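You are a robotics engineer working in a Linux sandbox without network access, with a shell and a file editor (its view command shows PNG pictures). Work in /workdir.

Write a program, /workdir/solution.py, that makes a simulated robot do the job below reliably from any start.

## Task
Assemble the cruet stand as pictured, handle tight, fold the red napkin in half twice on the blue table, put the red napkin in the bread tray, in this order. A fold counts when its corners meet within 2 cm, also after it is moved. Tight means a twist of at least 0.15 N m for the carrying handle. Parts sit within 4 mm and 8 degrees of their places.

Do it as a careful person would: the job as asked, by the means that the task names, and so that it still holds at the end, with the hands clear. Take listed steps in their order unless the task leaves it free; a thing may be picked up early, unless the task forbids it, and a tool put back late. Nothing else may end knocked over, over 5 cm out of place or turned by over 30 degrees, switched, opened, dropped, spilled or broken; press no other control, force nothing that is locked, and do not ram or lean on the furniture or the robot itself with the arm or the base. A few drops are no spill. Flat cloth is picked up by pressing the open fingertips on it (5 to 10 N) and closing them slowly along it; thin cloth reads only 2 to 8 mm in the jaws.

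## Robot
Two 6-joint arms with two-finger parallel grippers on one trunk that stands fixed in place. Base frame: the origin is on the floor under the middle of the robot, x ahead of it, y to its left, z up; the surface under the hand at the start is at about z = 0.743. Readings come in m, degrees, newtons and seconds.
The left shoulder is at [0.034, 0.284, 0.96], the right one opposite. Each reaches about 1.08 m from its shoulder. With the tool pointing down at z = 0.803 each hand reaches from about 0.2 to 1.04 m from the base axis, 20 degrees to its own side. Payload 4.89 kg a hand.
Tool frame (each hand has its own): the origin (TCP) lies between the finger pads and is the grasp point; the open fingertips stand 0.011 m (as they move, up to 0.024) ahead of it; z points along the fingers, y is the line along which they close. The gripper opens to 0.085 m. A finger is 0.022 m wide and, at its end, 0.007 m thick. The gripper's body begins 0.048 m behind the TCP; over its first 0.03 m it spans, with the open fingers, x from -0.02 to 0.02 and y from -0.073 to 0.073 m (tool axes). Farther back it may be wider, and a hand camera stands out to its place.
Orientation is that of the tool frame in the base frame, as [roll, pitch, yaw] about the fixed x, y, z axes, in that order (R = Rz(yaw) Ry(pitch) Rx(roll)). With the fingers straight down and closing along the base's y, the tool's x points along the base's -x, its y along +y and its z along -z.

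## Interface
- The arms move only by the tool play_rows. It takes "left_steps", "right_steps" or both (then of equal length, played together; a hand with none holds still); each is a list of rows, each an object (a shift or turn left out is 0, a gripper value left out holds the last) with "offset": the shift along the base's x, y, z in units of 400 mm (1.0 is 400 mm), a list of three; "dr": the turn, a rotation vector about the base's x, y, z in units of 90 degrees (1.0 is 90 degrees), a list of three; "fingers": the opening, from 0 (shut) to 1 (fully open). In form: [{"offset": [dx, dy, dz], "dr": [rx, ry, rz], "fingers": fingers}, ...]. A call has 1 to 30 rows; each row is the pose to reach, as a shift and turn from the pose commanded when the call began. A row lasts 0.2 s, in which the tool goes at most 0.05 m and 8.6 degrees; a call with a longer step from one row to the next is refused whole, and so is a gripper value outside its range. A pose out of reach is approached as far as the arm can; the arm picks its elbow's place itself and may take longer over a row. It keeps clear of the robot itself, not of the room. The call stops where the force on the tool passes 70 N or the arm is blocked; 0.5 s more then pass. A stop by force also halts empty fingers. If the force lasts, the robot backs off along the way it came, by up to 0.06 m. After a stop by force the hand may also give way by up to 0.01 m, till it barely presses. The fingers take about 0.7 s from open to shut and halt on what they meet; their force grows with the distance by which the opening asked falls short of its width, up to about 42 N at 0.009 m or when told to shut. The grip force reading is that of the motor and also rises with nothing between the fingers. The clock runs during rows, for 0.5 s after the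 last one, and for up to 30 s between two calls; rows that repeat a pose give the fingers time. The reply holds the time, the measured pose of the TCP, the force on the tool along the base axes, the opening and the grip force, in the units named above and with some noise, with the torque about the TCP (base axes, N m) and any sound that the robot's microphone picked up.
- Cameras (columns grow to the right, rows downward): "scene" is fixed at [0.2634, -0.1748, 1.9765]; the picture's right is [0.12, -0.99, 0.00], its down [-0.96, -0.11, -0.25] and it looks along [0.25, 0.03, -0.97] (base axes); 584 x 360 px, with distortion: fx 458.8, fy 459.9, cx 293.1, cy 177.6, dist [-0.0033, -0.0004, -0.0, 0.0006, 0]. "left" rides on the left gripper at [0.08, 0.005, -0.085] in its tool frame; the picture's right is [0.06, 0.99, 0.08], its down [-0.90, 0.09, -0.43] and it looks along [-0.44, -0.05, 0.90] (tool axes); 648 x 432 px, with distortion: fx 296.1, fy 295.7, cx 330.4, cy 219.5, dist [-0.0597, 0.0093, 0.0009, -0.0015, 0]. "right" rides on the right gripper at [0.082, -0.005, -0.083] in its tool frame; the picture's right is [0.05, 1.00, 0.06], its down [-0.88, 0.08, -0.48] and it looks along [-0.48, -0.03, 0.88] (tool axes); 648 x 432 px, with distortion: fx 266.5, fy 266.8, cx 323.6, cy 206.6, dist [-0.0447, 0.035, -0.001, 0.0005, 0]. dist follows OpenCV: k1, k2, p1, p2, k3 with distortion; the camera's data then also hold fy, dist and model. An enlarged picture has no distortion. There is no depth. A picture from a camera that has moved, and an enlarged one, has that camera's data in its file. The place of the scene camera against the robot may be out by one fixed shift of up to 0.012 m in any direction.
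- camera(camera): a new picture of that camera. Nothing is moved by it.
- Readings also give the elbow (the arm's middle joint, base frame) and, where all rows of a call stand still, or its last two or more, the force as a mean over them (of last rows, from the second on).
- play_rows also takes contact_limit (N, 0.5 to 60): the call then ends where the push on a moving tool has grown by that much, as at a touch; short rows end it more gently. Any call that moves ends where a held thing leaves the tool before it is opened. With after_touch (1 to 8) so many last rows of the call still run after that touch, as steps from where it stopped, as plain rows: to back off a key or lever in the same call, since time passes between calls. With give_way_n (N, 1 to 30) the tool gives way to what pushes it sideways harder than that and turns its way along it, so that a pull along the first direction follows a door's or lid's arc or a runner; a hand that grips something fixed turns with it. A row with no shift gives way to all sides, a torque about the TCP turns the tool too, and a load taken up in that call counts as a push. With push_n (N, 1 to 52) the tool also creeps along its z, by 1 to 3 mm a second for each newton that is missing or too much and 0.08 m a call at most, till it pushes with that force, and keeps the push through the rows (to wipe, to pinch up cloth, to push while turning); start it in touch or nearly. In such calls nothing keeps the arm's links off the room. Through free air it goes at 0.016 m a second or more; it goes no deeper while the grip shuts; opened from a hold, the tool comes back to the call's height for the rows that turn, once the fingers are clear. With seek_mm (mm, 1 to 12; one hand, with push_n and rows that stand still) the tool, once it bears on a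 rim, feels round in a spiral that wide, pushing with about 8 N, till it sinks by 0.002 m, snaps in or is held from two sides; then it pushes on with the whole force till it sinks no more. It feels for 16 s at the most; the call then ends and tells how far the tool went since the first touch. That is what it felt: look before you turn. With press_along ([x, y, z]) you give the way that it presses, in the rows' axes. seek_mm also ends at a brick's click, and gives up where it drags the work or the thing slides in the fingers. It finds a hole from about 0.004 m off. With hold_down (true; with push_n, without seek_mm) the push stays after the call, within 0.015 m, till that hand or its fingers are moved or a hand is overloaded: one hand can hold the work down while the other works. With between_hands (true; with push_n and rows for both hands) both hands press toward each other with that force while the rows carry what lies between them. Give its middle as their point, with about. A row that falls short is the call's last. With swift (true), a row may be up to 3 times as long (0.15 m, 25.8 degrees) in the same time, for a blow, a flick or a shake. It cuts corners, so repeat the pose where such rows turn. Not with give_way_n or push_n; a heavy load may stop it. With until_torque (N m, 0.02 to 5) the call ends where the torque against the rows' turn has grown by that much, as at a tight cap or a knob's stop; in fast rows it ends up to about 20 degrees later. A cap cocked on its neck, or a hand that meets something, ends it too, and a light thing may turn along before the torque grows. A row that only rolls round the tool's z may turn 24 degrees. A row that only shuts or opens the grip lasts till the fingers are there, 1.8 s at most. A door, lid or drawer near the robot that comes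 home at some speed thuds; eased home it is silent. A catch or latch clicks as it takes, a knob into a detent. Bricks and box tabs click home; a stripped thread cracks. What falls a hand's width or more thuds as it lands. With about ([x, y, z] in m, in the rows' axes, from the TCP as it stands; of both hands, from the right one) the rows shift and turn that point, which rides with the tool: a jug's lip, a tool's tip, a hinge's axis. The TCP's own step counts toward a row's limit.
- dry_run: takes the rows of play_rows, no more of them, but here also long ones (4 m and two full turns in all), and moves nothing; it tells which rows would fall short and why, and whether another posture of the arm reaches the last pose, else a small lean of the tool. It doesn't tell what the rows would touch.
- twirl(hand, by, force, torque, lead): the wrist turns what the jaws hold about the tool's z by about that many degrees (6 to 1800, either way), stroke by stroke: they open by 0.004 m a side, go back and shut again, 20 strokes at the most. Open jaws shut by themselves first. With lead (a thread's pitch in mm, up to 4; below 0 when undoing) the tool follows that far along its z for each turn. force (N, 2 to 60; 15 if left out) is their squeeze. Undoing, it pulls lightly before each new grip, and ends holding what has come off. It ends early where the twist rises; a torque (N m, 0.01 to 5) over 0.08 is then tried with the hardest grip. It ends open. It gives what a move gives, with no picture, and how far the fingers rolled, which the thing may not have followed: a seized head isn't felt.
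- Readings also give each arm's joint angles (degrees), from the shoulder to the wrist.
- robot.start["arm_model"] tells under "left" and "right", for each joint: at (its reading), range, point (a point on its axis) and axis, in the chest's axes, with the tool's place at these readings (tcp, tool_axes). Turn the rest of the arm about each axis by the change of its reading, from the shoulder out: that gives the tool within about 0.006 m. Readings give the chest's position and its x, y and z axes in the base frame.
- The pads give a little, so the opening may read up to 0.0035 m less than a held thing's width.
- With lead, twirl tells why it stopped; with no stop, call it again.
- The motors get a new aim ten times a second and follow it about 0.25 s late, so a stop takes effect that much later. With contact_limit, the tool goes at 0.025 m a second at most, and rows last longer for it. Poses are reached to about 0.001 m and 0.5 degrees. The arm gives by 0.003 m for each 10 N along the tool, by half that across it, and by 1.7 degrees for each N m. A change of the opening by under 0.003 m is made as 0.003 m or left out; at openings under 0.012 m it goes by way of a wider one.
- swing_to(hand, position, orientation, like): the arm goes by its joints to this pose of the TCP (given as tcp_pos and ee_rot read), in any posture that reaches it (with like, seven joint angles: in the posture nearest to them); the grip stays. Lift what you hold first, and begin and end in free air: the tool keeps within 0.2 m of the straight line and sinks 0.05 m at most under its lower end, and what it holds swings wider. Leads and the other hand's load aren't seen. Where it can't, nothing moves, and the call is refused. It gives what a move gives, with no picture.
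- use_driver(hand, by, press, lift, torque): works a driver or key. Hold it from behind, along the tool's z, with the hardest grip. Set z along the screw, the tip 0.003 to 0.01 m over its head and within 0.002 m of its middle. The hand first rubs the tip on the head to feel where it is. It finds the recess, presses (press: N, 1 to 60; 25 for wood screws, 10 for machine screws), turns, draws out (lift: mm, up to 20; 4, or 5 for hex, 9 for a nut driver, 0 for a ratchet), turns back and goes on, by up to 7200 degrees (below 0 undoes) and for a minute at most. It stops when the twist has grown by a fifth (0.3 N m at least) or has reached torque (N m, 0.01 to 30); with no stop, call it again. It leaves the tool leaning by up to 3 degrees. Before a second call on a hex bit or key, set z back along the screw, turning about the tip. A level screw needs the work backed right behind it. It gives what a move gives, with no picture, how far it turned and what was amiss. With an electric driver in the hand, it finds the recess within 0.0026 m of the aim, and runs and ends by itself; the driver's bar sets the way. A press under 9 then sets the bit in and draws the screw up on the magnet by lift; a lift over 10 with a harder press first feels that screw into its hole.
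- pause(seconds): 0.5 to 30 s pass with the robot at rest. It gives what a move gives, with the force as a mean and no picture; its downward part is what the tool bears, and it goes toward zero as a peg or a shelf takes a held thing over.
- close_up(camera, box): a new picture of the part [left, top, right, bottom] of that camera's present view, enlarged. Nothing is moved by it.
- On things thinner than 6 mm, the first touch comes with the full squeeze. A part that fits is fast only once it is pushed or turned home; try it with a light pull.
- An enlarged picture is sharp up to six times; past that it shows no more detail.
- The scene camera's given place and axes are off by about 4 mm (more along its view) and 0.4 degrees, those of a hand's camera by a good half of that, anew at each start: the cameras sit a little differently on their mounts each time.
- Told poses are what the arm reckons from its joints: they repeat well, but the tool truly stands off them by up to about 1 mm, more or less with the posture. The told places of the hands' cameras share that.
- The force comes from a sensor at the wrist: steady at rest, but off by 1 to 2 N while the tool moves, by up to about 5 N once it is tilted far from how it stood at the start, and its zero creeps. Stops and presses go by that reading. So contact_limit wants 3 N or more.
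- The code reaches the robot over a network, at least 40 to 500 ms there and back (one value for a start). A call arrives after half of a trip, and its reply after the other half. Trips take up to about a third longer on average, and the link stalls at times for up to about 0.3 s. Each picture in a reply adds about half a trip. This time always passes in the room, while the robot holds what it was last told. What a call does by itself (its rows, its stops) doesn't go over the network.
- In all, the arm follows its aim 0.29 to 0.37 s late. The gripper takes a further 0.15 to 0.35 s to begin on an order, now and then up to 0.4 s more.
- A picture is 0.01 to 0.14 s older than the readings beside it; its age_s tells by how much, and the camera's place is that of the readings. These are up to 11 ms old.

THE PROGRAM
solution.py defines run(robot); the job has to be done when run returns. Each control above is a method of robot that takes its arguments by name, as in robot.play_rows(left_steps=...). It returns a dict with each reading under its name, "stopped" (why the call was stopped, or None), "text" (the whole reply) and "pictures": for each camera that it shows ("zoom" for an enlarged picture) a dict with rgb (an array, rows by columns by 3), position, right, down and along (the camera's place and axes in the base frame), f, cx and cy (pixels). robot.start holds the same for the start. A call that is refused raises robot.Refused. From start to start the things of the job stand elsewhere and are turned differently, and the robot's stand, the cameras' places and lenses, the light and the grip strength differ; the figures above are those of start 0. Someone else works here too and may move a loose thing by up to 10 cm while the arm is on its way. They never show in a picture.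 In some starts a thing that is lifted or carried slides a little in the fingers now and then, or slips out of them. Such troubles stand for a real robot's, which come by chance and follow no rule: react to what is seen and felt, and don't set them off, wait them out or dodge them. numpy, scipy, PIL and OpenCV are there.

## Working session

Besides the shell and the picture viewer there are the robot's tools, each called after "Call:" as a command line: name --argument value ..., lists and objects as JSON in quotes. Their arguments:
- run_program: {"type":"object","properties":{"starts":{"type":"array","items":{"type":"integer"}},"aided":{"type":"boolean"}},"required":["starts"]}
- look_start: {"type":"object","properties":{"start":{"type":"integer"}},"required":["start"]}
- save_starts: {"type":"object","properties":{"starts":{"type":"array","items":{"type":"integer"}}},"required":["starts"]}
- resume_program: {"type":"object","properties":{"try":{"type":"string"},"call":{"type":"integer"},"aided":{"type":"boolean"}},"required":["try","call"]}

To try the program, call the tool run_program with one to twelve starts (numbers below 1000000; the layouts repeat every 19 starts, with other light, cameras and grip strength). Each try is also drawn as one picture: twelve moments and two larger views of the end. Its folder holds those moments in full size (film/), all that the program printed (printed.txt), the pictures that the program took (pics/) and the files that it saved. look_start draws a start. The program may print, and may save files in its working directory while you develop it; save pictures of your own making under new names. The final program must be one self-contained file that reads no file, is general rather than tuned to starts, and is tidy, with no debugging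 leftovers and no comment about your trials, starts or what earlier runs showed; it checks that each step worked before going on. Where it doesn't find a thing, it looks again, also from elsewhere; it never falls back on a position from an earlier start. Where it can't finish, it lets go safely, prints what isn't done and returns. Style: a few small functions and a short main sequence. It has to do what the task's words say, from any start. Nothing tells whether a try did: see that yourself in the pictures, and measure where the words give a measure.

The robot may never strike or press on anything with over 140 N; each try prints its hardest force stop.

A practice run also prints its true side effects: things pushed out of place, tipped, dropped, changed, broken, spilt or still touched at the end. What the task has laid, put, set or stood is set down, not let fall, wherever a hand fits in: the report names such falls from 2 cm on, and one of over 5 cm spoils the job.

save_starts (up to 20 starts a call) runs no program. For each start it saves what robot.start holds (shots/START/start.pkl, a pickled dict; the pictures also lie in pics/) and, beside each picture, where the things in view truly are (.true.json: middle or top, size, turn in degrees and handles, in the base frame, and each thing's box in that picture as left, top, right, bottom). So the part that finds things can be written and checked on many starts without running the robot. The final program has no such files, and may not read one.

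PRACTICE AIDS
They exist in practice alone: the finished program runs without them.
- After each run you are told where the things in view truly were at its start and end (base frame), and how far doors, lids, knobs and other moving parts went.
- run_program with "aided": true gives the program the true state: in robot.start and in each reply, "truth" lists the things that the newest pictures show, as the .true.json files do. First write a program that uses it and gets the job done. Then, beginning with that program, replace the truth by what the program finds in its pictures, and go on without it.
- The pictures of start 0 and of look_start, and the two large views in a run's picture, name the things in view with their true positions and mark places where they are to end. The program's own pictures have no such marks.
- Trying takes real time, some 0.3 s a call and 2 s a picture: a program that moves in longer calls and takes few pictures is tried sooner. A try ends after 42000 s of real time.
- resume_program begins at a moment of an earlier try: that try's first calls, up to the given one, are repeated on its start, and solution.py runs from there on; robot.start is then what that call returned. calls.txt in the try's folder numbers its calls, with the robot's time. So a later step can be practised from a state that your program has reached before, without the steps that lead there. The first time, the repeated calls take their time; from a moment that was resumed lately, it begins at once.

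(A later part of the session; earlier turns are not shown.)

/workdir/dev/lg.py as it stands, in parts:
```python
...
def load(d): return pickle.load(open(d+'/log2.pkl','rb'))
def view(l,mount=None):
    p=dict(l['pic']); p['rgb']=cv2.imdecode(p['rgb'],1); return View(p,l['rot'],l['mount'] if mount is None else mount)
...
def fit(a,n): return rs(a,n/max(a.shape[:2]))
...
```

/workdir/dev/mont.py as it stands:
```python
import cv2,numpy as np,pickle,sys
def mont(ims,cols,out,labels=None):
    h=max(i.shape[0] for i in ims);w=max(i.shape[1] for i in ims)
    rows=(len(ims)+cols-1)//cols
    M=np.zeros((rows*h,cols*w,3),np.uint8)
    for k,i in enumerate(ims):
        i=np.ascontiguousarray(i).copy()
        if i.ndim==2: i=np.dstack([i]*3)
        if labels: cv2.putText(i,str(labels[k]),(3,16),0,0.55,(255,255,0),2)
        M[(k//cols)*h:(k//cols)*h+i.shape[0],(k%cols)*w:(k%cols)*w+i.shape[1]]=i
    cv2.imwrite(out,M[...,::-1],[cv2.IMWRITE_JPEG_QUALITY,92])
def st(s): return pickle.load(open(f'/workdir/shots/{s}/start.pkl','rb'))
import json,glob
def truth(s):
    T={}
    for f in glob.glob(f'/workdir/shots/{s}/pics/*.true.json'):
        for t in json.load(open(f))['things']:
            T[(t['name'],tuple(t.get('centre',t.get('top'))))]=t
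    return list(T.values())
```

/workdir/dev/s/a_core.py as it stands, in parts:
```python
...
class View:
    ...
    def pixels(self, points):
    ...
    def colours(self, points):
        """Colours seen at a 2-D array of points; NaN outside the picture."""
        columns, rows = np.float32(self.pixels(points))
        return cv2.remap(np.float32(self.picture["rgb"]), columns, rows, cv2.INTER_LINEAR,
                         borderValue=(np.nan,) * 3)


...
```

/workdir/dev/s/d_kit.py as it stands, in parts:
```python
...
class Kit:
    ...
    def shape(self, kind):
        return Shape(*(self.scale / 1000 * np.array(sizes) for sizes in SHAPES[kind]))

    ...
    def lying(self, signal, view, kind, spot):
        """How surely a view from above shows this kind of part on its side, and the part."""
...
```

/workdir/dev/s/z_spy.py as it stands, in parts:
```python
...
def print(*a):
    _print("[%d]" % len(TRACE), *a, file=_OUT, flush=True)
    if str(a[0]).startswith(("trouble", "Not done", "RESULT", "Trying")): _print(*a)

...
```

Call:
run_program --starts '[1930,1935,1903,1908,1912,1906]' --aided true

```text
start 1930: the program ran to its end; ended at 819 s after 401 calls; force stops 0; side effects: none; picture: runs/070_start1930/film.png
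truly, at the start (base frame, m): cruet stand middle [0.721, 0.424, 0.764], turned -88.0 degrees; oil cruet middle [0.508, 0.482, 0.793], turned 85.0 degrees; vinegar cruet middle [0.551, 0.619, 0.793], turned 11.0 degrees; salt pot middle [0.761, 0.587, 0.772], turned -62.0 degrees; paprika pot middle [0.598, 0.398, 0.772], turned -116.0 degrees; cork stopper middle [0.604, 0.552, 0.757], turned 59.0 degrees; cork stopper middle [0.615, 0.276, 0.757], turned 59.0 degrees; carrying handle middle [0.585, 0.449, 0.809], turned -111.0 degrees; red napkin middle [0.649, 0.08, 0.746], its own corners [[0.489, 0.254, 0.746], [0.478, -0.069, 0.746], [0.8, -0.087, 0.746], [0.812, 0.236, 0.746]], 100% lying open; blue table top [0.751, 0.111, 0.745], turned -87.0 degrees; bread tray inside top [0.729, -0.218, 0.751], turned -92.0 degrees; fig jar middle [0.464, 0.801, 0.81], turned -114.0 degrees; red tape gun middle [0.601, 0.738, 0.774], turned 24.0 degrees; bread tray middle [0.729, -0.218, 0.758], turned -92.0 degrees
truly, at the end (base frame, m): cruet stand middle [0.722, 0.424, 0.764], turned -89.0 degrees; oil cruet middle [0.753, 0.469, 0.805], turned -99.0 degrees; vinegar cruet middle [0.754, 0.381, 0.805], turned 11.0 degrees; salt pot middle [0.684, 0.467, 0.784], turned -63.0 degrees; paprika pot middle [0.686, 0.38, 0.784], turned 126.0 degrees; cork stopper middle [0.754, 0.381, 0.853], turned -123.0 degrees; cork stopper middle [0.753, 0.469, 0.853], turned 59.0 degrees; carrying handle middle [0.722, 0.424, 0.835], turned 47.0 degrees; red napkin middle [0.649, 0.08, 0.746], its own corners [[0.489, 0.254, 0.746], [0.478, -0.069, 0.746], [0.8, -0.087, 0.746], [0.812, 0.236, 0.746]], 100% lying open; blue table top [0.751, 0.111, 0.745], turned -87.0 degrees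; bread tray inside top [0.729, -0.218, 0.751], turned -92.0 degrees; red tape gun middle [0.601, 0.738, 0.774], turned 24.0 degrees
RESULT dropped at call 98
Trying again: the cork slipped out of the fingers

start 1935: the program ran to its end; ended at 1128 s after 638 calls; force stops 0; side effects: none; picture: runs/070_start1935/film.png
truly, at the start (base frame, m): cruet stand middle [0.73, 0.119, 0.759], turned -86.0 degrees; oil cruet middle [0.466, 0.137, 0.788], turned 18.0 degrees; vinegar cruet middle [0.664, 0.331, 0.788], turned 19.0 degrees; salt pot middle [0.612, 0.182, 0.766], turned 172.0 degrees; paprika pot middle [0.615, 0.245, 0.766], turned -148.0 degrees; cork stopper middle [0.608, 0.084, 0.752], turned -63.0 degrees; cork stopper middle [0.607, 0.358, 0.752], turned 164.0 degrees; carrying handle middle [0.681, 0.254, 0.803], turned -78.0 degrees; red napkin middle [0.658, -0.156, 0.741], its own corners [[0.5, 0.02, 0.741], [0.484, -0.303, 0.741], [0.806, -0.325, 0.741], [0.822, -0.002, 0.741]], 100% lying open; blue table top [0.74, -0.119, 0.74], turned -94.0 degrees; bread tray inside top [0.618, -0.486, 0.746], turned -86.0 degrees; bread tray middle [0.618, -0.486, 0.754], turned -86.0 degrees
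truly, at the end (base frame, m): cruet stand middle [0.731, 0.12, 0.759], turned -83.0 degrees; oil cruet middle [0.756, 0.167, 0.799], turned 18.0 degrees; vinegar cruet middle [0.767, 0.081, 0.799], turned 21.0 degrees; salt pot middle [0.689, 0.159, 0.778], turned 117.0 degrees; paprika pot middle [0.699, 0.073, 0.778], turned -149.0 degrees; cork stopper middle [0.756, 0.167, 0.847], turned -61.0 degrees; cork stopper middle [0.628, 0.42, 0.751], turned -46.0 degrees; carrying handle middle [0.731, 0.12, 0.829], turned 26.0 degrees; red napkin middle [0.658, -0.156, 0.741], its own corners [[0.5, 0.02, 0.741], [0.484, -0.303, 0.741], [0.806, -0.325, 0.741], [0.822, -0.002, 0.741]], 100% lying open; blue table top [0.74, -0.119, 0.74], turned -94.0 degrees; bread tray inside top [0.618, -0.486, 0.746], turned -86.0 degrees; cruet leaflet middle [0.968, 0.107, 0.866], turned -92.0 degrees; bread tray middle [0.618, -0.486, 0.754], turned -86.0 degrees
truly, parts that move: brown carton right bottom flap turns from 90 (shut) to 0 (open) degrees: -0 at the start, -0 to -0 on the way, -0 at the end; brown carton right wall turns from 90 (shut) to 0 (open) degrees: 2 at the start, 2 to 2 on the way, 2 at the end; brown carton back wall turns from 90 (shut) to 0 (open) degrees: 178 at the start, 178 to 178 on the way, 178 at the end; brown carton back top flap turns from 90 (shut) to 0 (open) degrees: 0 at the start, 0 to 0 on the way, 0 at the end
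RESULT dropped at call 99
Trying again: the salt pot is no longer where it was
Trying again: the cork is not found
Trying again: the cork is no longer where it was
Trying again: the cork is no longer where it was
Trying again: the cork is not found
Trying again: the cork is not found
Not done: the cork is not found

start 1903: the program ran to its end; ended at 679 s after 349 calls; force stops 0; side effects: none; picture: runs/070_start1903/film.png
truly, at the start (base frame, m): cruet stand middle [0.766, 0.242, 0.765], turned -93.0 degrees; oil cruet middle [0.637, 0.208, 0.795], turned -175.0 degrees; vinegar cruet middle [0.552, 0.315, 0.795], turned -93.0 degrees; salt pot middle [0.508, 0.183, 0.773], turned -155.0 degrees; paprika pot middle [0.619, 0.441, 0.773], turned -171.0 degrees; cork stopper middle [0.474, 0.315, 0.758], turned 163.0 degrees; cork stopper middle [0.543, 0.399, 0.758], turned 164.0 degrees; carrying handle middle [0.72, 0.397, 0.811], turned -141.0 degrees; red napkin middle [0.681, -0.067, 0.747], its own corners [[0.509, 0.095, 0.747], [0.521, -0.228, 0.747], [0.844, -0.222, 0.747], [0.832, 0.101, 0.747]], 100% lying open; blue table top [0.76, -0.032, 0.746], turned -89.0 degrees; bread tray inside top [0.745, -0.386, 0.751], turned -66.0 degrees; bread tray middle [0.745, -0.386, 0.758], turned -66.0 degrees; craft bottle middle [0.514, 0.587, 0.802], turned 176.0 degrees; red tape gun middle [0.602, 0.654, 0.775], turned -26.0 degrees
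truly, at the end (base frame, m): cruet stand middle [0.769, 0.241, 0.765], turned -93.0 degrees; oil cruet middle [0.803, 0.285, 0.807], turned -175.0 degrees; vinegar cruet middle [0.8, 0.196, 0.807], turned -94.0 degrees; salt pot middle [0.734, 0.288, 0.785], turned -155.0 degrees; paprika pot middle [0.73, 0.199, 0.785], turned 154.0 degrees; cork stopper middle [0.803, 0.285, 0.856], turned 161.0 degrees; cork stopper middle [0.8, 0.196, 0.856], turned 175.0 degrees; carrying handle middle [0.769, 0.241, 0.837], turned 59.0 degrees; red napkin middle [0.681, -0.067, 0.747], its own corners [[0.509, 0.095, 0.747], [0.521, -0.228, 0.747], [0.844, -0.222, 0.747], [0.832, 0.101, 0.747]], 100% lying open; blue table top [0.76, -0.032, 0.746], turned -89.0 degrees; bread tray inside top [0.745, -0.386, 0.751], turned -66.0 degrees; craft bottle middle [0.514, 0.587, 0.802], turned 176.0 degrees; red tape gun middle [0.602, 0.654, 0.775], turned -26.0 degrees; bread tray middle [0.745, -0.386, 0.758], turned -66.0 degrees
truly, parts that move: brown carton right bottom flap turns from 90 (shut) to 0 (open) degrees: -0 at the start, -0 to -0 on the way, -0 at the end; brown carton right wall turns from 90 (shut) to 0 (open) degrees: 2 at the start, 2 to 2 on the way, 2 at the end
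RESULT dropped at call 97
Trying again: the cork is not in the fingers

start 1908: the program ran to its end; ended at 809 s after 425 calls; force stops 0; side effects: none; picture: runs/070_start1908/film.png
truly, at the start (base frame, m): cruet stand middle [0.744, 0.331, 0.762], turned -98.0 degrees; oil cruet middle [0.513, 0.396, 0.789], turned 149.0 degrees; vinegar cruet middle [0.817, 0.512, 0.789], turned 54.0 degrees; salt pot middle [0.599, 0.421, 0.769], turned -115.0 degrees; paprika pot middle [0.484, 0.145, 0.769], turned 166.0 degrees; cork stopper middle [0.708, 0.224, 0.755], turned -158.0 degrees; cork stopper middle [0.651, 0.374, 0.755], turned -152.0 degrees; carrying handle middle [0.677, 0.483, 0.804], turned -117.0 degrees; red napkin middle [0.683, 0.025, 0.744], its own corners [[0.509, 0.185, 0.745], [0.525, -0.138, 0.745], [0.847, -0.129, 0.745], [0.832, 0.194, 0.745]], 100% lying open; blue table top [0.763, 0.064, 0.744], turned -90.0 degrees; bread tray inside top [0.662, -0.266, 0.749], turned -83.0 degrees; syrup bottle middle [0.5, 0.696, 0.81], turned -120.0 degrees; craft bottle middle [0.691, 0.698, 0.8], turned -38.0 degrees; bread tray middle [0.662, -0.266, 0.757], turned -83.0 degrees; cruet leaflet middle [0.967, 0.345, 0.874], turned -87.0 degrees; red tape gun middle [0.664, 0.801, 0.773], turned 4.0 degrees
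truly, at the end (base frame, m): cruet stand middle [0.744, 0.33, 0.762], turned -98.0 degrees; oil cruet middle [0.779, 0.368, 0.8], turned 149.0 degrees; vinegar cruet middle [0.768, 0.286, 0.8], turned 45.0 degrees; salt pot middle [0.715, 0.376, 0.78], turned -122.0 degrees; paprika pot middle [0.704, 0.294, 0.78], turned 167.0 degrees; cork stopper middle [0.779, 0.368, 0.846], turned -158.0 degrees; cork stopper middle [0.768, 0.286, 0.846], turned 133.0 degrees; carrying handle middle [0.744, 0.33, 0.828], turned -51.0 degrees; red napkin middle [0.683, 0.025, 0.745], its own corners [[0.509, 0.185, 0.745], [0.525, -0.138, 0.745], [0.847, -0.129, 0.745], [0.832, 0.194, 0.745]], 100% lying open; blue table top [0.763, 0.064, 0.744], turned -90.0 degrees; bread tray inside top [0.662, -0.266, 0.749], turned -83.0 degrees; syrup bottle middle [0.5, 0.696, 0.81], turned -120.0 degrees; bread tray middle [0.662, -0.266, 0.757], turned -83.0 degrees; craft bottle middle [0.691, 0.698, 0.8], turned -38.0 degrees
RESULT dropped at call 93
Trying again: the way to the handle is blocked
Trying again: the way to the handle is blocked
Trying again: the cork is not found

start 1912: the program ran to its end; ended at 890 s after 403 calls; force stops 0; side effects: none; picture: runs/070_start1912/film.png
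truly, at the start (base frame, m): cruet stand middle [0.822, 0.183, 0.75], turned -82.0 degrees; oil cruet middle [0.666, 0.241, 0.777], turned 90.0 degrees; vinegar cruet middle [0.671, 0.356, 0.777], turned 29.0 degrees; salt pot middle [0.693, 0.165, 0.757], turned 68.0 degrees; paprika pot middle [0.779, 0.38, 0.757], turned 81.0 degrees; cork stopper middle [0.808, 0.284, 0.743], turned 171.0 degrees; cork stopper middle [0.733, 0.335, 0.743], turned 34.0 degrees; carrying handle middle [0.913, 0.337, 0.792], turned -107.0 degrees; red napkin middle [0.73, -0.146, 0.732], its own corners [[0.556, 0.014, 0.732], [0.571, -0.309, 0.732], [0.894, -0.3, 0.732], [0.879, 0.023, 0.732]], 100% lying open; blue table top [0.836, -0.12, 0.732], turned -91.0 degrees; bread tray inside top [0.659, -0.434, 0.737], turned -91.0 degrees; red tape gun middle [0.721, 0.554, 0.761], turned 1.0 degrees; bread tray middle [0.659, -0.434, 0.745], turned -91.0 degrees; craft bottle middle [0.885, 0.589, 0.788], turned -129.0 degrees
truly, at the end (base frame, m): cruet stand middle [0.822, 0.182, 0.75], turned -80.0 degrees; oil cruet middle [0.844, 0.228, 0.788], turned 105.0 degrees; vinegar cruet middle [0.858, 0.146, 0.788], turned 30.0 degrees; salt pot middle [0.78, 0.217, 0.768], turned -48.0 degrees; paprika pot middle [0.794, 0.137, 0.768], turned 81.0 degrees; cork stopper middle [0.858, 0.146, 0.834], turned -61.0 degrees; cork stopper middle [0.844, 0.228, 0.834], turned 34.0 degrees; carrying handle middle [0.822, 0.182, 0.816], turned 106.0 degrees; red napkin middle [0.73, -0.146, 0.733], its own corners [[0.556, 0.014, 0.732], [0.571, -0.309, 0.733], [0.894, -0.3, 0.732], [0.879, 0.023, 0.732]], 100% lying open; blue table top [0.836, -0.12, 0.732], turned -91.0 degrees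; bread tray inside top [0.659, -0.434, 0.737], turned -91.0 degrees; bread tray middle [0.659, -0.434, 0.745], turned -91.0 degrees; red tape gun middle [0.721, 0.554, 0.761], turned 1.0 degrees
truly, parts that move: brown carton right top flap turns from 90 (shut) to 0 (open) degrees: -0 at the start, -0 to -0 on the way, -0 at the end; brown carton back top flap turns from 90 (shut) to 0 (open) degrees: 0 at the start, 0 to 0 on the way, 0 at the end
RESULT dropped at call 99
Trying again: the handle slipped out of the fingers
Trying again: the cork is not found

start 1906: the program ran to its end; ended at 687 s after 350 calls; force stops 0; side effects: none; picture: runs/070_start1906/film.png
truly, at the start (base frame, m): cruet stand middle [0.8, 0.176, 0.758], turned -91.0 degrees; oil cruet middle [0.647, 0.33, 0.789], turned 44.0 degrees; vinegar cruet middle [0.603, 0.192, 0.789], turned 32.0 degrees; salt pot middle [0.828, 0.354, 0.766], turned -141.0 degrees; paprika pot middle [0.677, 0.079, 0.766], turned 166.0 degrees; cork stopper middle [0.743, 0.303, 0.75], turned 90.0 degrees; cork stopper middle [0.615, 0.259, 0.75], turned 99.0 degrees; carrying handle middle [0.684, 0.194, 0.806], turned -70.0 degrees; red napkin middle [0.723, -0.11, 0.738], its own corners [[0.56, 0.061, 0.738], [0.554, -0.262, 0.738], [0.877, -0.274, 0.738], [0.882, 0.049, 0.738]], 100% lying open; blue table top [0.807, -0.11, 0.738], turned -90.0 degrees; bread tray inside top [0.686, -0.439, 0.743], turned -91.0 degrees; bread tray middle [0.686, -0.439, 0.751], turned -91.0 degrees
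truly, at the end (base frame, m): cruet stand middle [0.801, 0.176, 0.758], turned -85.0 degrees; oil cruet middle [0.83, 0.225, 0.802], turned -174.0 degrees; vinegar cruet middle [0.839, 0.132, 0.802], turned 34.0 degrees; salt pot middle [0.757, 0.22, 0.779], turned -148.0 degrees; paprika pot middle [0.765, 0.126, 0.779], turned 166.0 degrees; cork stopper middle [0.83, 0.225, 0.853], turned 31.0 degrees; cork stopper middle [0.839, 0.132, 0.853], turned -150.0 degrees; carrying handle middle [0.801, 0.176, 0.834], turned 1.0 degrees; red napkin middle [0.723, -0.11, 0.738], its own corners [[0.56, 0.061, 0.738], [0.554, -0.262, 0.738], [0.877, -0.274, 0.738], [0.882, 0.049, 0.738]], 100% lying open; blue table top [0.807, -0.11, 0.738], turned -90.0 degrees; bread tray inside top [0.686, -0.439, 0.743], turned -91.0 degrees; red tape gun middle [0.66, 0.564, 0.767], turned 8.0 degrees; bread tray middle [0.686, -0.439, 0.751], turned -91.0 degrees
truly, parts that move: brown carton back bottom flap turns from 90 (shut) to 0 (open) degrees: 0 at the start, 0 to 0 on the way, 0 at the end; brown carton right wall turns from 90 (shut) to 0 (open) degrees: 2 at the start, 2 to 2 on the way, 2 at the end
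RESULT dropped at call 98
```

```bash
cd /workdir; grep -n "cork\|Trying" runs/070_start1935/out.txt | cut -c1-170 | tail -70
```

```text
94:[386] examine [0.7837 0.1761 0.7663] cork [37, 56]
95:[389] examine [0.9146 0.3959 0.7406] cork [-3, 20]
96:[392] examine [0.7199 0.1523 0.7663] cork [17, 34]
97:[395] examine [0.7193 0.0822 0.7663] cork [23, 0]
98:[398] examine [0.7668 0.1932 0.7663] cork [37, 47]
99:[401] examine [0.9179 0.4157 0.7406] cork [6, 15]
100:[404] examine [0.7886 0.0996 0.7663] cork [33, 56]
101:[407] examine [0.692  0.094  0.7663] cork [31, 0]
102:[410] examine [0.6996 0.1777 0.7663] cork [19, 59]
103:[413] examine [0.735  0.1372 0.7663] cork [29, 51]
104:[413] [('cork', array([0.637 , 0.4287, 0.7464]), array([-0.71, -0.65,  0.26]))] Box(centre=array([0.7299, 0.1189, 0.7663]), yaw=7.115390103756954, size=array([0.1302,
106:[418] examine [0.6251 0.4178 0.7406] cork [25, 50]
107:[418] Trying again: the cork is no longer where it was
108:[435] examine [0.7697 0.1169 0.7663] cork [15, 48]
109:[438] examine [0.7471 0.1084 0.7663] cork [42, 48]
110:[441] examine [0.6254 0.4171 0.7406] cork [25, 48]
111:[444] examine [0.7311 0.1395 0.7663] cork [29, 43]
112:[447] examine [0.9146 0.3959 0.7406] cork [4, 26]
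113:[450] examine [0.7849 0.1038 0.7663] cork [25, 42]
114:[453] examine [0.771  0.1368 0.7663] cork [31, 42]
115:[456] examine [0.7193 0.0822 0.7663] cork [25, 0]
116:[459] examine [0.7706 0.191  0.7663] cork [31, 53]
117:[462] examine [0.7855 0.174  0.7663] cork [29, 48]
118:[465] examine [0.9179 0.4157 0.7406] cork [4, 22]
119:[468] examine [0.7205 0.1603 0.7663] cork [4, 42]
120:[471] examine [0.694  0.0939 0.7663] cork [35, 0]
121:[474] examine [0.6996 0.1777 0.7663] cork [23, 59]
122:[474] [('cork', array([0.6987, 0.1901, 0.7721]), array([-0.89, -0.36,  0.26]))] Box(centre=array([0.7299, 0.1191, 0.7663]), yaw=7.107896242502451, size=array([0.1303,
124:[479] examine [0.6837 0.184  0.7663] cork [19, 50]
125:[479] Trying again: the cork is no longer where it was
126:[496] examine [0.7696 0.1149 0.7663] cork [29, 39]
127:[499] examine [0.7471 0.1084 0.7663] cork [33, 47]
128:[502] examine [0.6254 0.4171 0.7406] cork [35, 45]
129:[505] examine [0.7311 0.1395 0.7663] cork [33, 51]
130:[508] examine [0.9146 0.3959 0.7406] cork [0, 25]
131:[511] examine [0.7712 0.1388 0.7663] cork [25, 37]
132:[514] examine [0.7157 0.0884 0.7663] cork [27, 0]
133:[517] examine [0.7706 0.191  0.7663] cork [25, 54]
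134:[520] examine [0.7867 0.1017 0.7663] cork [35, 59]
135:[523] examine [0.7857 0.1759 0.7663] cork [25, 56]
136:[526] examine [0.9199 0.4156 0.7406] cork [4, 23]
137:[529] examine [0.7203 0.1583 0.7663] cork [17, 40]
138:[532] examine [0.7223 0.0679 0.7663] cork [23, 0]
139:[535] examine [0.7883 0.1557 0.7663] cork [29, 42]
142:[537] Trying again: the cork is not found
143:[554] examine [0.7677 0.117  0.7663] cork [8, 48]
144:[557] examine [0.7472 0.1104 0.7663] cork [40, 45]
145:[560] examine [0.7313 0.1415 0.7663] cork [19, 47]
146:[563] examine [0.6254 0.4171 0.7406] cork [31, 54]
147:[566] examine [0.7849 0.1038 0.7663] cork [25, 51]
148:[569] examine [0.7118 0.0907 0.7663] cork [31, 0]
149:[572] examine [0.9166 0.3957 0.7406] cork [-1, 18]
150:[575] examine [0.7706 0.191  0.7663] cork [31, 48]
151:[578] examine [0.773  0.1367 0.7663] cork [29, 39]
152:[581] examine [0.7118 0.1508 0.7663] cork [21, 31]
153:[584] examine [0.7857 0.1759 0.7663] cork [33, 50]
154:[587] examine [0.7488 0.1944 0.7663] cork [29, 42]
157:[589] Trying again: the cork is not found
158:[606] examine [0.7697 0.1169 0.7663] cork [10, 43]
159:[609] examine [0.7493 0.1122 0.7663] cork [-10, 48]
160:[612] examine [0.7352 0.1412 0.7663] cork [25, 50]
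161:[615] examine [0.6254 0.4171 0.7406] cork [33, 51]
162:[618] examine [0.7118 0.0907 0.7663] cork [33, 0]
163:[621] examine [0.7849 0.1038 0.7663] cork [33, 33]
164:[624] examine [0.7706 0.191  0.7663] cork [31, 50]
165:[627] examine [0.771  0.1368 0.7663] cork [29, 45]
166:[630] examine [0.9164 0.3937 0.7406] cork [12, 33]
167:[633] examine [0.7137 0.1487 0.7663] cork [19, 39]
168:[636] examine [0.7857 0.1759 0.7663] cork [23, 53]
171:[638] Not done: the cork is not found
```

```bash
cd /workdir; cat dev/lg.py; cat dev/s/b_see.py
```

```text
import sys;sys.path.insert(0,'/workdir/dev');sys.path.insert(0,'/workdir/dev/s')
from mont import *
np.set_printoptions(precision=4, suppress=True, linewidth=200, legacy='1.25')
for _f in sorted(glob.glob('/workdir/dev/s/[a-w]_*.py')): exec(compile(open(_f).read(),_f,'exec'))
def runs(pat): return [d for p in pat.split(',') for d in sorted(glob.glob('/workdir/runs/%s*'%p))]
def load(d): return pickle.load(open(d+'/log2.pkl','rb'))
def view(l,mount=None):
    p=dict(l['pic']); p['rgb']=cv2.imdecode(p['rgb'],1); return View(p,l['rot'],l['mount'] if mount is None else mount)
def u8(a): return np.clip(np.nan_to_num(a*(255 if a.dtype==bool else 1)),0,255).astype(np.uint8)
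def rs(a,s): return cv2.resize(u8(a),None,fx=s,fy=s,interpolation=cv2.INTER_AREA)
def fit(a,n): return rs(a,n/max(a.shape[:2]))
if __name__=='__main__':
    ims=[];lab=[]
    for d in runs(sys.argv[1]):
        for i,l in enumerate(load(d)['log']):
            tag=l['tag']
            if eval(sys.argv[4]): ims.append(fit(view(l).picture['rgb'],int(sys.argv[3]))); lab.append('%s:%d'%(d.split('start')[-1],i))
    mont(ims,int(sys.argv[2]),'/workdir/v/a.jpg',lab)


# ---------------------------------------------------------------- seeing

CELL = 0.002


class Box(namedtuple("Box", "centre yaw size")):
    """A level rectangle; its size is given along its yaw and across it."""

    def point(self, ahead, left, up=0.0):
        local = np.stack(np.broadcast_arrays(ahead, left, up), -1)
        return self.centre + local @ turn("z", self.yaw).T

    def local(self, points):
        return (points - self.centre) @ turn("z", self.yaw)

    def outside(self, points):
        """How far points lie outside; below zero within."""
        return np.max(abs(self.local(points)[..., :2]) - np.array(self.size) / 2, -1)

    def grid(self, cell=CELL):
        ahead, left = (np.arange(-side / 2, side / 2 + cell / 2, cell) for side in self.size)
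        return self.point(ahead[:, None], left)


def log_colour(view, points):
    return np.log(view.colours(points) + 10)


def cover(view, points):
    """From 0 where a view shows the blue table to 1 where it shows anything else."""
    small = cv2.resize(view.picture["rgb"], (108, 72), interpolation=cv2.INTER_AREA)
    lit = np.log(small[small[..., 2] > 45] + 10.0)
    blueness = 2 * lit[:, 2] - lit[:, 0] - lit[:, 1]
    change = log_colour(view, points) - np.median(lit[blueness >= np.quantile(blueness, 0.9)], 0)
    unlike = np.maximum(change[..., :2].max(-1) - change[..., 2], -0.5 - change[..., 2])
    return np.clip(np.nan_to_num(unlike, nan=1) / 0.3 - 0.5, 0, 1)


def looks(view, points):
    """Colours, with the most weight on whether they are the table's."""
    return np.dstack([cover(view, points), 0.12 * np.sqrt(view.colours(points))])


def past_checks(view, napkin):
    """A way to read colours that is blind to the napkin's checks and heeds shadows little."""
    cloth = np.sqrt(view.colours(napkin.grid()))
    steps = np.nan_to_num(cloth[8:, 8:] - cloth[:-8, :-8])
    checks, shade = np.median(steps[steps[..., 1] > 3], 0), np.nanmedian(cloth, (0, 1))
    weights = np.linalg.qr(np.c_[checks, shade], "complete")[0] * [0, 0.2, 0.6]
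    return lambda view, points: np.sqrt(view.colours(points)) @ weights


def without_glints(view):
    """The view without the thin bright streaks on polished metal."""
    matt, size = copy(view), 1 + 2 * int(0.009 * view.picture["f"])
    rgb = cv2.morphologyEx(view.picture["rgb"], cv2.MORPH_OPEN,
                           cv2.getStructuringElement(cv2.MORPH_ELLIPSE, (size, size)))
    matt.picture = dict(view.picture, rgb=rgb)
    return matt


def cover_all(views, points):
    """Where none of the views shows the table."""
    return np.min([ndimage.uniform_filter(cover(view, points), 2) for view in views], 0) > 0.2


def scan(signal, view, points, normals, reach):
    """Offsets along the normals to a colour's sharpest change or a value's steepest fall."""
    steps = np.linspace(-reach, reach, 61)
    values = signal(view, points[:, None] + steps[:, None] * normals[:, None])
    slope = 5 * np.nan_to_num(ndimage.gaussian_filter1d(values, 2, axis=1, order=1))
    strength = np.linalg.norm(slope, axis=-1) if slope.ndim == 3 else -slope
    return steps[strength.argmax(1)], strength.max(1)


def robust_solve(matrix, values, noise):
    """A linear fit that ignores outliers, and the share of values that agree with it."""
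    fit = least_squares(lambda x: matrix @ x - values, np.zeros(matrix.shape[1]),
                        loss="soft_l1", f_scale=noise)
    fit = least_squares(lambda x: matrix @ x - values, fit.x, loss="arctan", f_scale=noise)
    return fit.x, abs(fit.fun) < 2 * noise


def fit_box(view, box, reach, noise):
    """Fit a box to an outline on the blue table; gives the share of the outline found too."""
    for _ in range(2):
        normal = towards(np.repeat([0, 90, 180, 270], 30))
        along = np.tile(np.linspace(-0.42, 0.42, 30), 4) * (abs(normal[:, 1::-1]) @ box.size)
        local = normal * [*box.size, 0] / 2 + along[:, None] * np.cross(UP, normal)
        offset, strength = scan(cover, view, box.point(*local.T),
                                normal @ turn("z", box.yaw).T, reach)
        matrix = np.c_[normal[:, :2], -along, abs(normal[:, :2]) @ box.size / 2]
        seen = strength > 0.3
        x, agrees = robust_solve(matrix * seen[:, None], offset * seen, noise)
        box = Box(box.point(*x[:2]), box.yaw + np.degrees(x[2]), (1 + x[3]) * np.array(box.size))
        reach = max(reach / 2, 6 * noise)
    return box, np.mean(agrees & seen)


def find_box(covered, allowed, grid, sizes, yaws):
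    """The box of one of these sizes that is best filled and has the table all round it."""
    best, side = (-np.inf, None), 2 * CELL * (0.85 * np.max(sizes) // CELL)
    offsets = Box(np.zeros(3), heading(grid[1, 0] - grid[0, 0]), (side, side)).grid()
    for size, yaw in product(sizes, yaws):
        outside = Box(np.zeros(3), yaw, size).outside(offsets)
        within, border = outside < -0.003, abs(outside - 0.011) < 0.008
        weights = 2 * within / within.sum() - border / border.sum()
        score = cv2.filter2D(np.float32(covered), -1, weights) - 9 * ~allowed
        if score.max() > best[0]:
            best = score.max(), Box(grid.reshape(-1, 3)[score.argmax()], yaw, np.array(size))
    return best[1]


def ring(centre, radius, count=24):
    return centre + radius * towards(np.arange(count) * 360 / count)


def fit_outline(signal, view, centre, outline, reach, gap, yaws=(0,)):
    """Find a level outline near a point; gives its place, its yaw and the share that shows."""
    normals = np.cross(np.roll(outline, -1, 0) - np.roll(outline, 1, 0), UP)
    normals /= span(normals)[:, None]
    places = Box(centre, 0, [2 * reach] * 2).grid(0.8 * gap).reshape(-1, 1, 3)

    def contrast(yaw):
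        inner, outer = (signal(view, places + (outline + side * normals) @ turn("z", yaw).T)
                        for side in (-gap, gap))
        return np.minimum(np.nan_to_num(np.linalg.norm(inner - outer, axis=-1)), 280 * gap).mean(1)

    scores = np.array([contrast(yaw) for yaw in yaws])
    centre, yaw = places[scores.max(0).argmax(), 0], yaws[scores.max(1).argmax()]
    matrix = np.c_[normals + UP, np.cross(outline, normals)[:, 2].round(6)]
    for _ in range(2):
        rot = turn("z", yaw)
        offset, strength = scan(signal, view, centre + outline @ rot.T, normals @ rot.T, 2.2 * gap)
        x, agrees = robust_solve(matrix, offset, gap / 3)
        centre, yaw = centre + rot @ at_height(x, 0), yaw + np.degrees(x[3])
    return centre, yaw, np.mean(agrees & (strength > 0.04)) * (abs(x[2]) < 1.2 * gap)


def fit_circle(view, centre, radius, reach):
    return fit_outline(looks, view, centre, ring(0, radius, 48), reach, 0.0009)[::2]


def on_plane(view, pixels, z):
    """Where the rays of these pixels meet a height."""
    lens = view.picture
    matrix = [[lens["f"], 0, lens["cx"]], [0, lens.get("fy", lens["f"]), lens["cy"]], [0, 0, 1]]
    flat = cv2.undistortPoints(pixels[:, None], np.array(matrix), np.array(lens["dist"]))[:, 0]
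    rays = np.c_[flat, np.ones(len(flat))] @ view.axes
    return view.eye + rays * (z - view.eye[2]) / rays[:, 2:]


def fit_mount(views, napkin):
    """The camera correction with which all views put the napkin's checks at the same places."""
    cell, patch = 0.001, napkin._replace(size=(0.28, 0.28))
    maps = [np.nan_to_num(log_colour(view, patch.grid(cell))[..., 1], nan=3) for view in views]
    maps = [np.uint8(128 + 120 * np.tanh(3 * (m - ndimage.gaussian_filter(m, 14)))) for m in maps]
    marks = cv2.goodFeaturesToTrack(maps[0], 120, 0.2, 15, blockSize=9)
    pixels = []
    for view, image in zip(views, maps):
        moved = cv2.calcOpticalFlowPyrLK(maps[0], image, marks, None, maxLevel=1)[0][:, 0]
        pixels.append(np.stack(view.pixels(patch.point(*(moved.T[::-1] * cell - 0.14))), -1))

    def scatter(mount):
        points = np.array([on_plane(View(view.picture, view.rot, mount), seen, patch.centre[2])
                           for view, seen in zip(views, pixels)])
        return np.r_[(points[1:] - points[0])[..., :2].ravel(), 0.03 * mount]

    mount = least_squares(scatter, np.zeros(6), loss="soft_l1", f_scale=0.0005).x
    return least_squares(scatter, mount, loss="cauchy", f_scale=0.0003).x
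```

```bash
cd /workdir; python - <<'E'
exec(open('dev/lg.py').read().split("if __name__")[0])
L=load('runs/070_start1935')['log']
print(L[100].keys())
ims=[];lab=[]
for i,l in enumerate(L):
    v=view(l)
    c,r=v.pixels(np.array([0.6254,0.4171,0.75]))
    h,w=v.picture['rgb'].shape[:2]
    if 'examine' in str(l['tag']) and abs(c/w-.5)<.2 and abs(r/h-.5)<.2:
        ims.append(fit(v.picture['rgb'],500)); lab.append(str(i))
print(lab)
mont(ims[:4],2,'/workdir/v/a.jpg',lab[:4])
E
```

```text
dict_keys(['tag', 'cam', 'pic', 'rot', 'pos', 'mount', 'truth', 'call', 'args'])
['46', '47', '78', '79', '115', '116', '138', '139', '151', '152', '189', '190', '227', '228', '259', '260']
```

View /workdir/v/a.jpg

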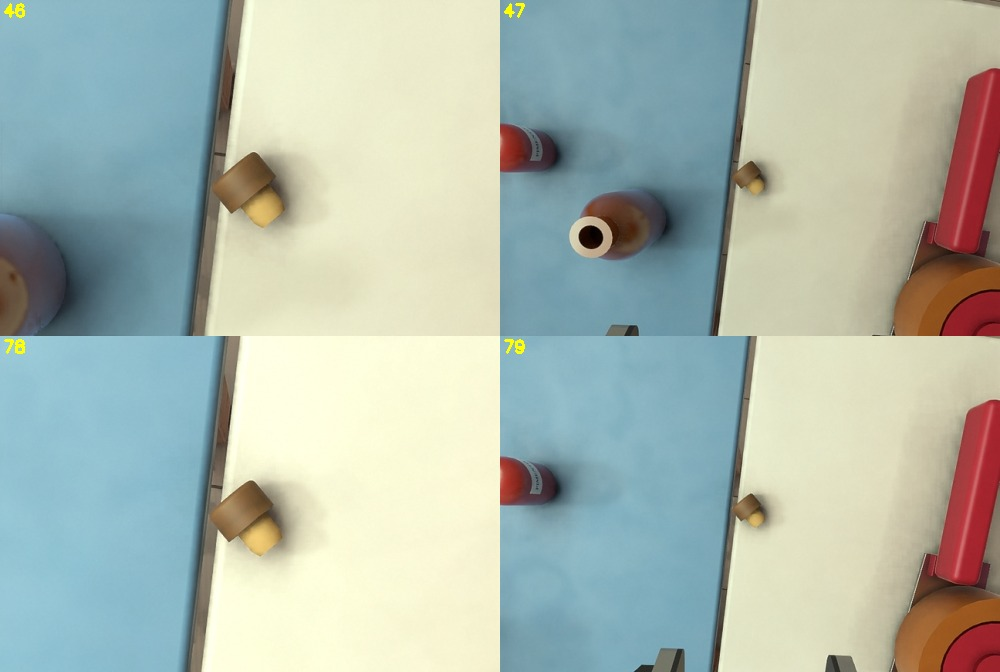

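```bash
cd /workdir; python - <<'E'
exec(open('dev/lg.py').read().split("if __name__")[0])
L=load('runs/070_start1935')['log']
class K(Kit):
    def __init__(s): s.scale=0.1302/0.132
k=K()
for i in (47,79,116,139,152,190,228,260):
    v=view(L[i]); spot=np.array([0.6254,0.4171,0.7406])
    out=[]
    for sig in (looks, lambda v,p:0.12*np.sqrt(v.colours(p)), lambda v,p:0.25*np.sqrt(v.colours(p))):
        s,p=k.lying(sig,v,'cork',spot); out.append((round(s,2),p.foot,p.axis.round(2)))
    print(i,out)
E
```

```text
47 [(0.66, array([0.6368, 0.4289, 0.7464]), array([-0.71, -0.65,  0.26])), (0.69, array([0.6368, 0.4289, 0.7464]), array([-0.71, -0.65,  0.26])), (0.64, array([0.6365, 0.4289, 0.7464]), array([-0.7 , -0.66,  0.26]))]
79 [(0.47, array([0.6111, 0.4033, 0.7464]), array([0.67, 0.69, 0.26])), (0.55, array([0.6108, 0.4034, 0.7464]), array([0.69, 0.68, 0.26])), (0.72, array([0.6367, 0.428 , 0.7464]), array([-0.72, -0.65,  0.26]))]
116 [(0.63, array([0.637 , 0.4287, 0.7464]), array([-0.71, -0.65,  0.26])), (0.66, array([0.6369, 0.4286, 0.7464]), array([-0.71, -0.66,  0.26])), (0.63, array([0.6359, 0.4279, 0.7464]), array([-0.69, -0.67,  0.26]))]
139 [(0.64, array([0.6367, 0.4287, 0.7464]), array([-0.71, -0.66,  0.26])), (0.66, array([0.6367, 0.4287, 0.7464]), array([-0.71, -0.66,  0.26])), (0.67, array([0.6368, 0.4287, 0.7464]), array([-0.71, -0.65,  0.26]))]
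152 [(0.5, array([0.6106, 0.4053, 0.7464]), array([0.73, 0.64, 0.26])), (0.63, array([0.6366, 0.4289, 0.7464]), array([-0.7 , -0.66,  0.26])), (0.61, array([0.6368, 0.429 , 0.7464]), array([-0.7 , -0.66,  0.26]))]
190 [(0.49, array([0.6109, 0.4053, 0.7464]), array([0.72, 0.64, 0.26])), (0.63, array([0.6371, 0.4287, 0.7464]), array([-0.72, -0.65,  0.26])), (0.63, array([0.6372, 0.4292, 0.7464]), array([-0.71, -0.66,  0.26]))]
228 [(0.55, array([0.6106, 0.4053, 0.7464]), array([0.73, 0.63, 0.26])), (0.5, array([0.6114, 0.405 , 0.7464]), array([0.7 , 0.66, 0.26])), (0.67, array([0.6372, 0.4289, 0.7464]), array([-0.72, -0.65,  0.26]))]
260 [(0.47, array([0.6107, 0.4055, 0.7464]), array([0.73, 0.63, 0.26])), (0.64, array([0.6372, 0.4288, 0.7464]), array([-0.72, -0.65,  0.26])), (0.63, array([0.6373, 0.429 , 0.7464]), array([-0.71, -0.65,  0.26]))]
```

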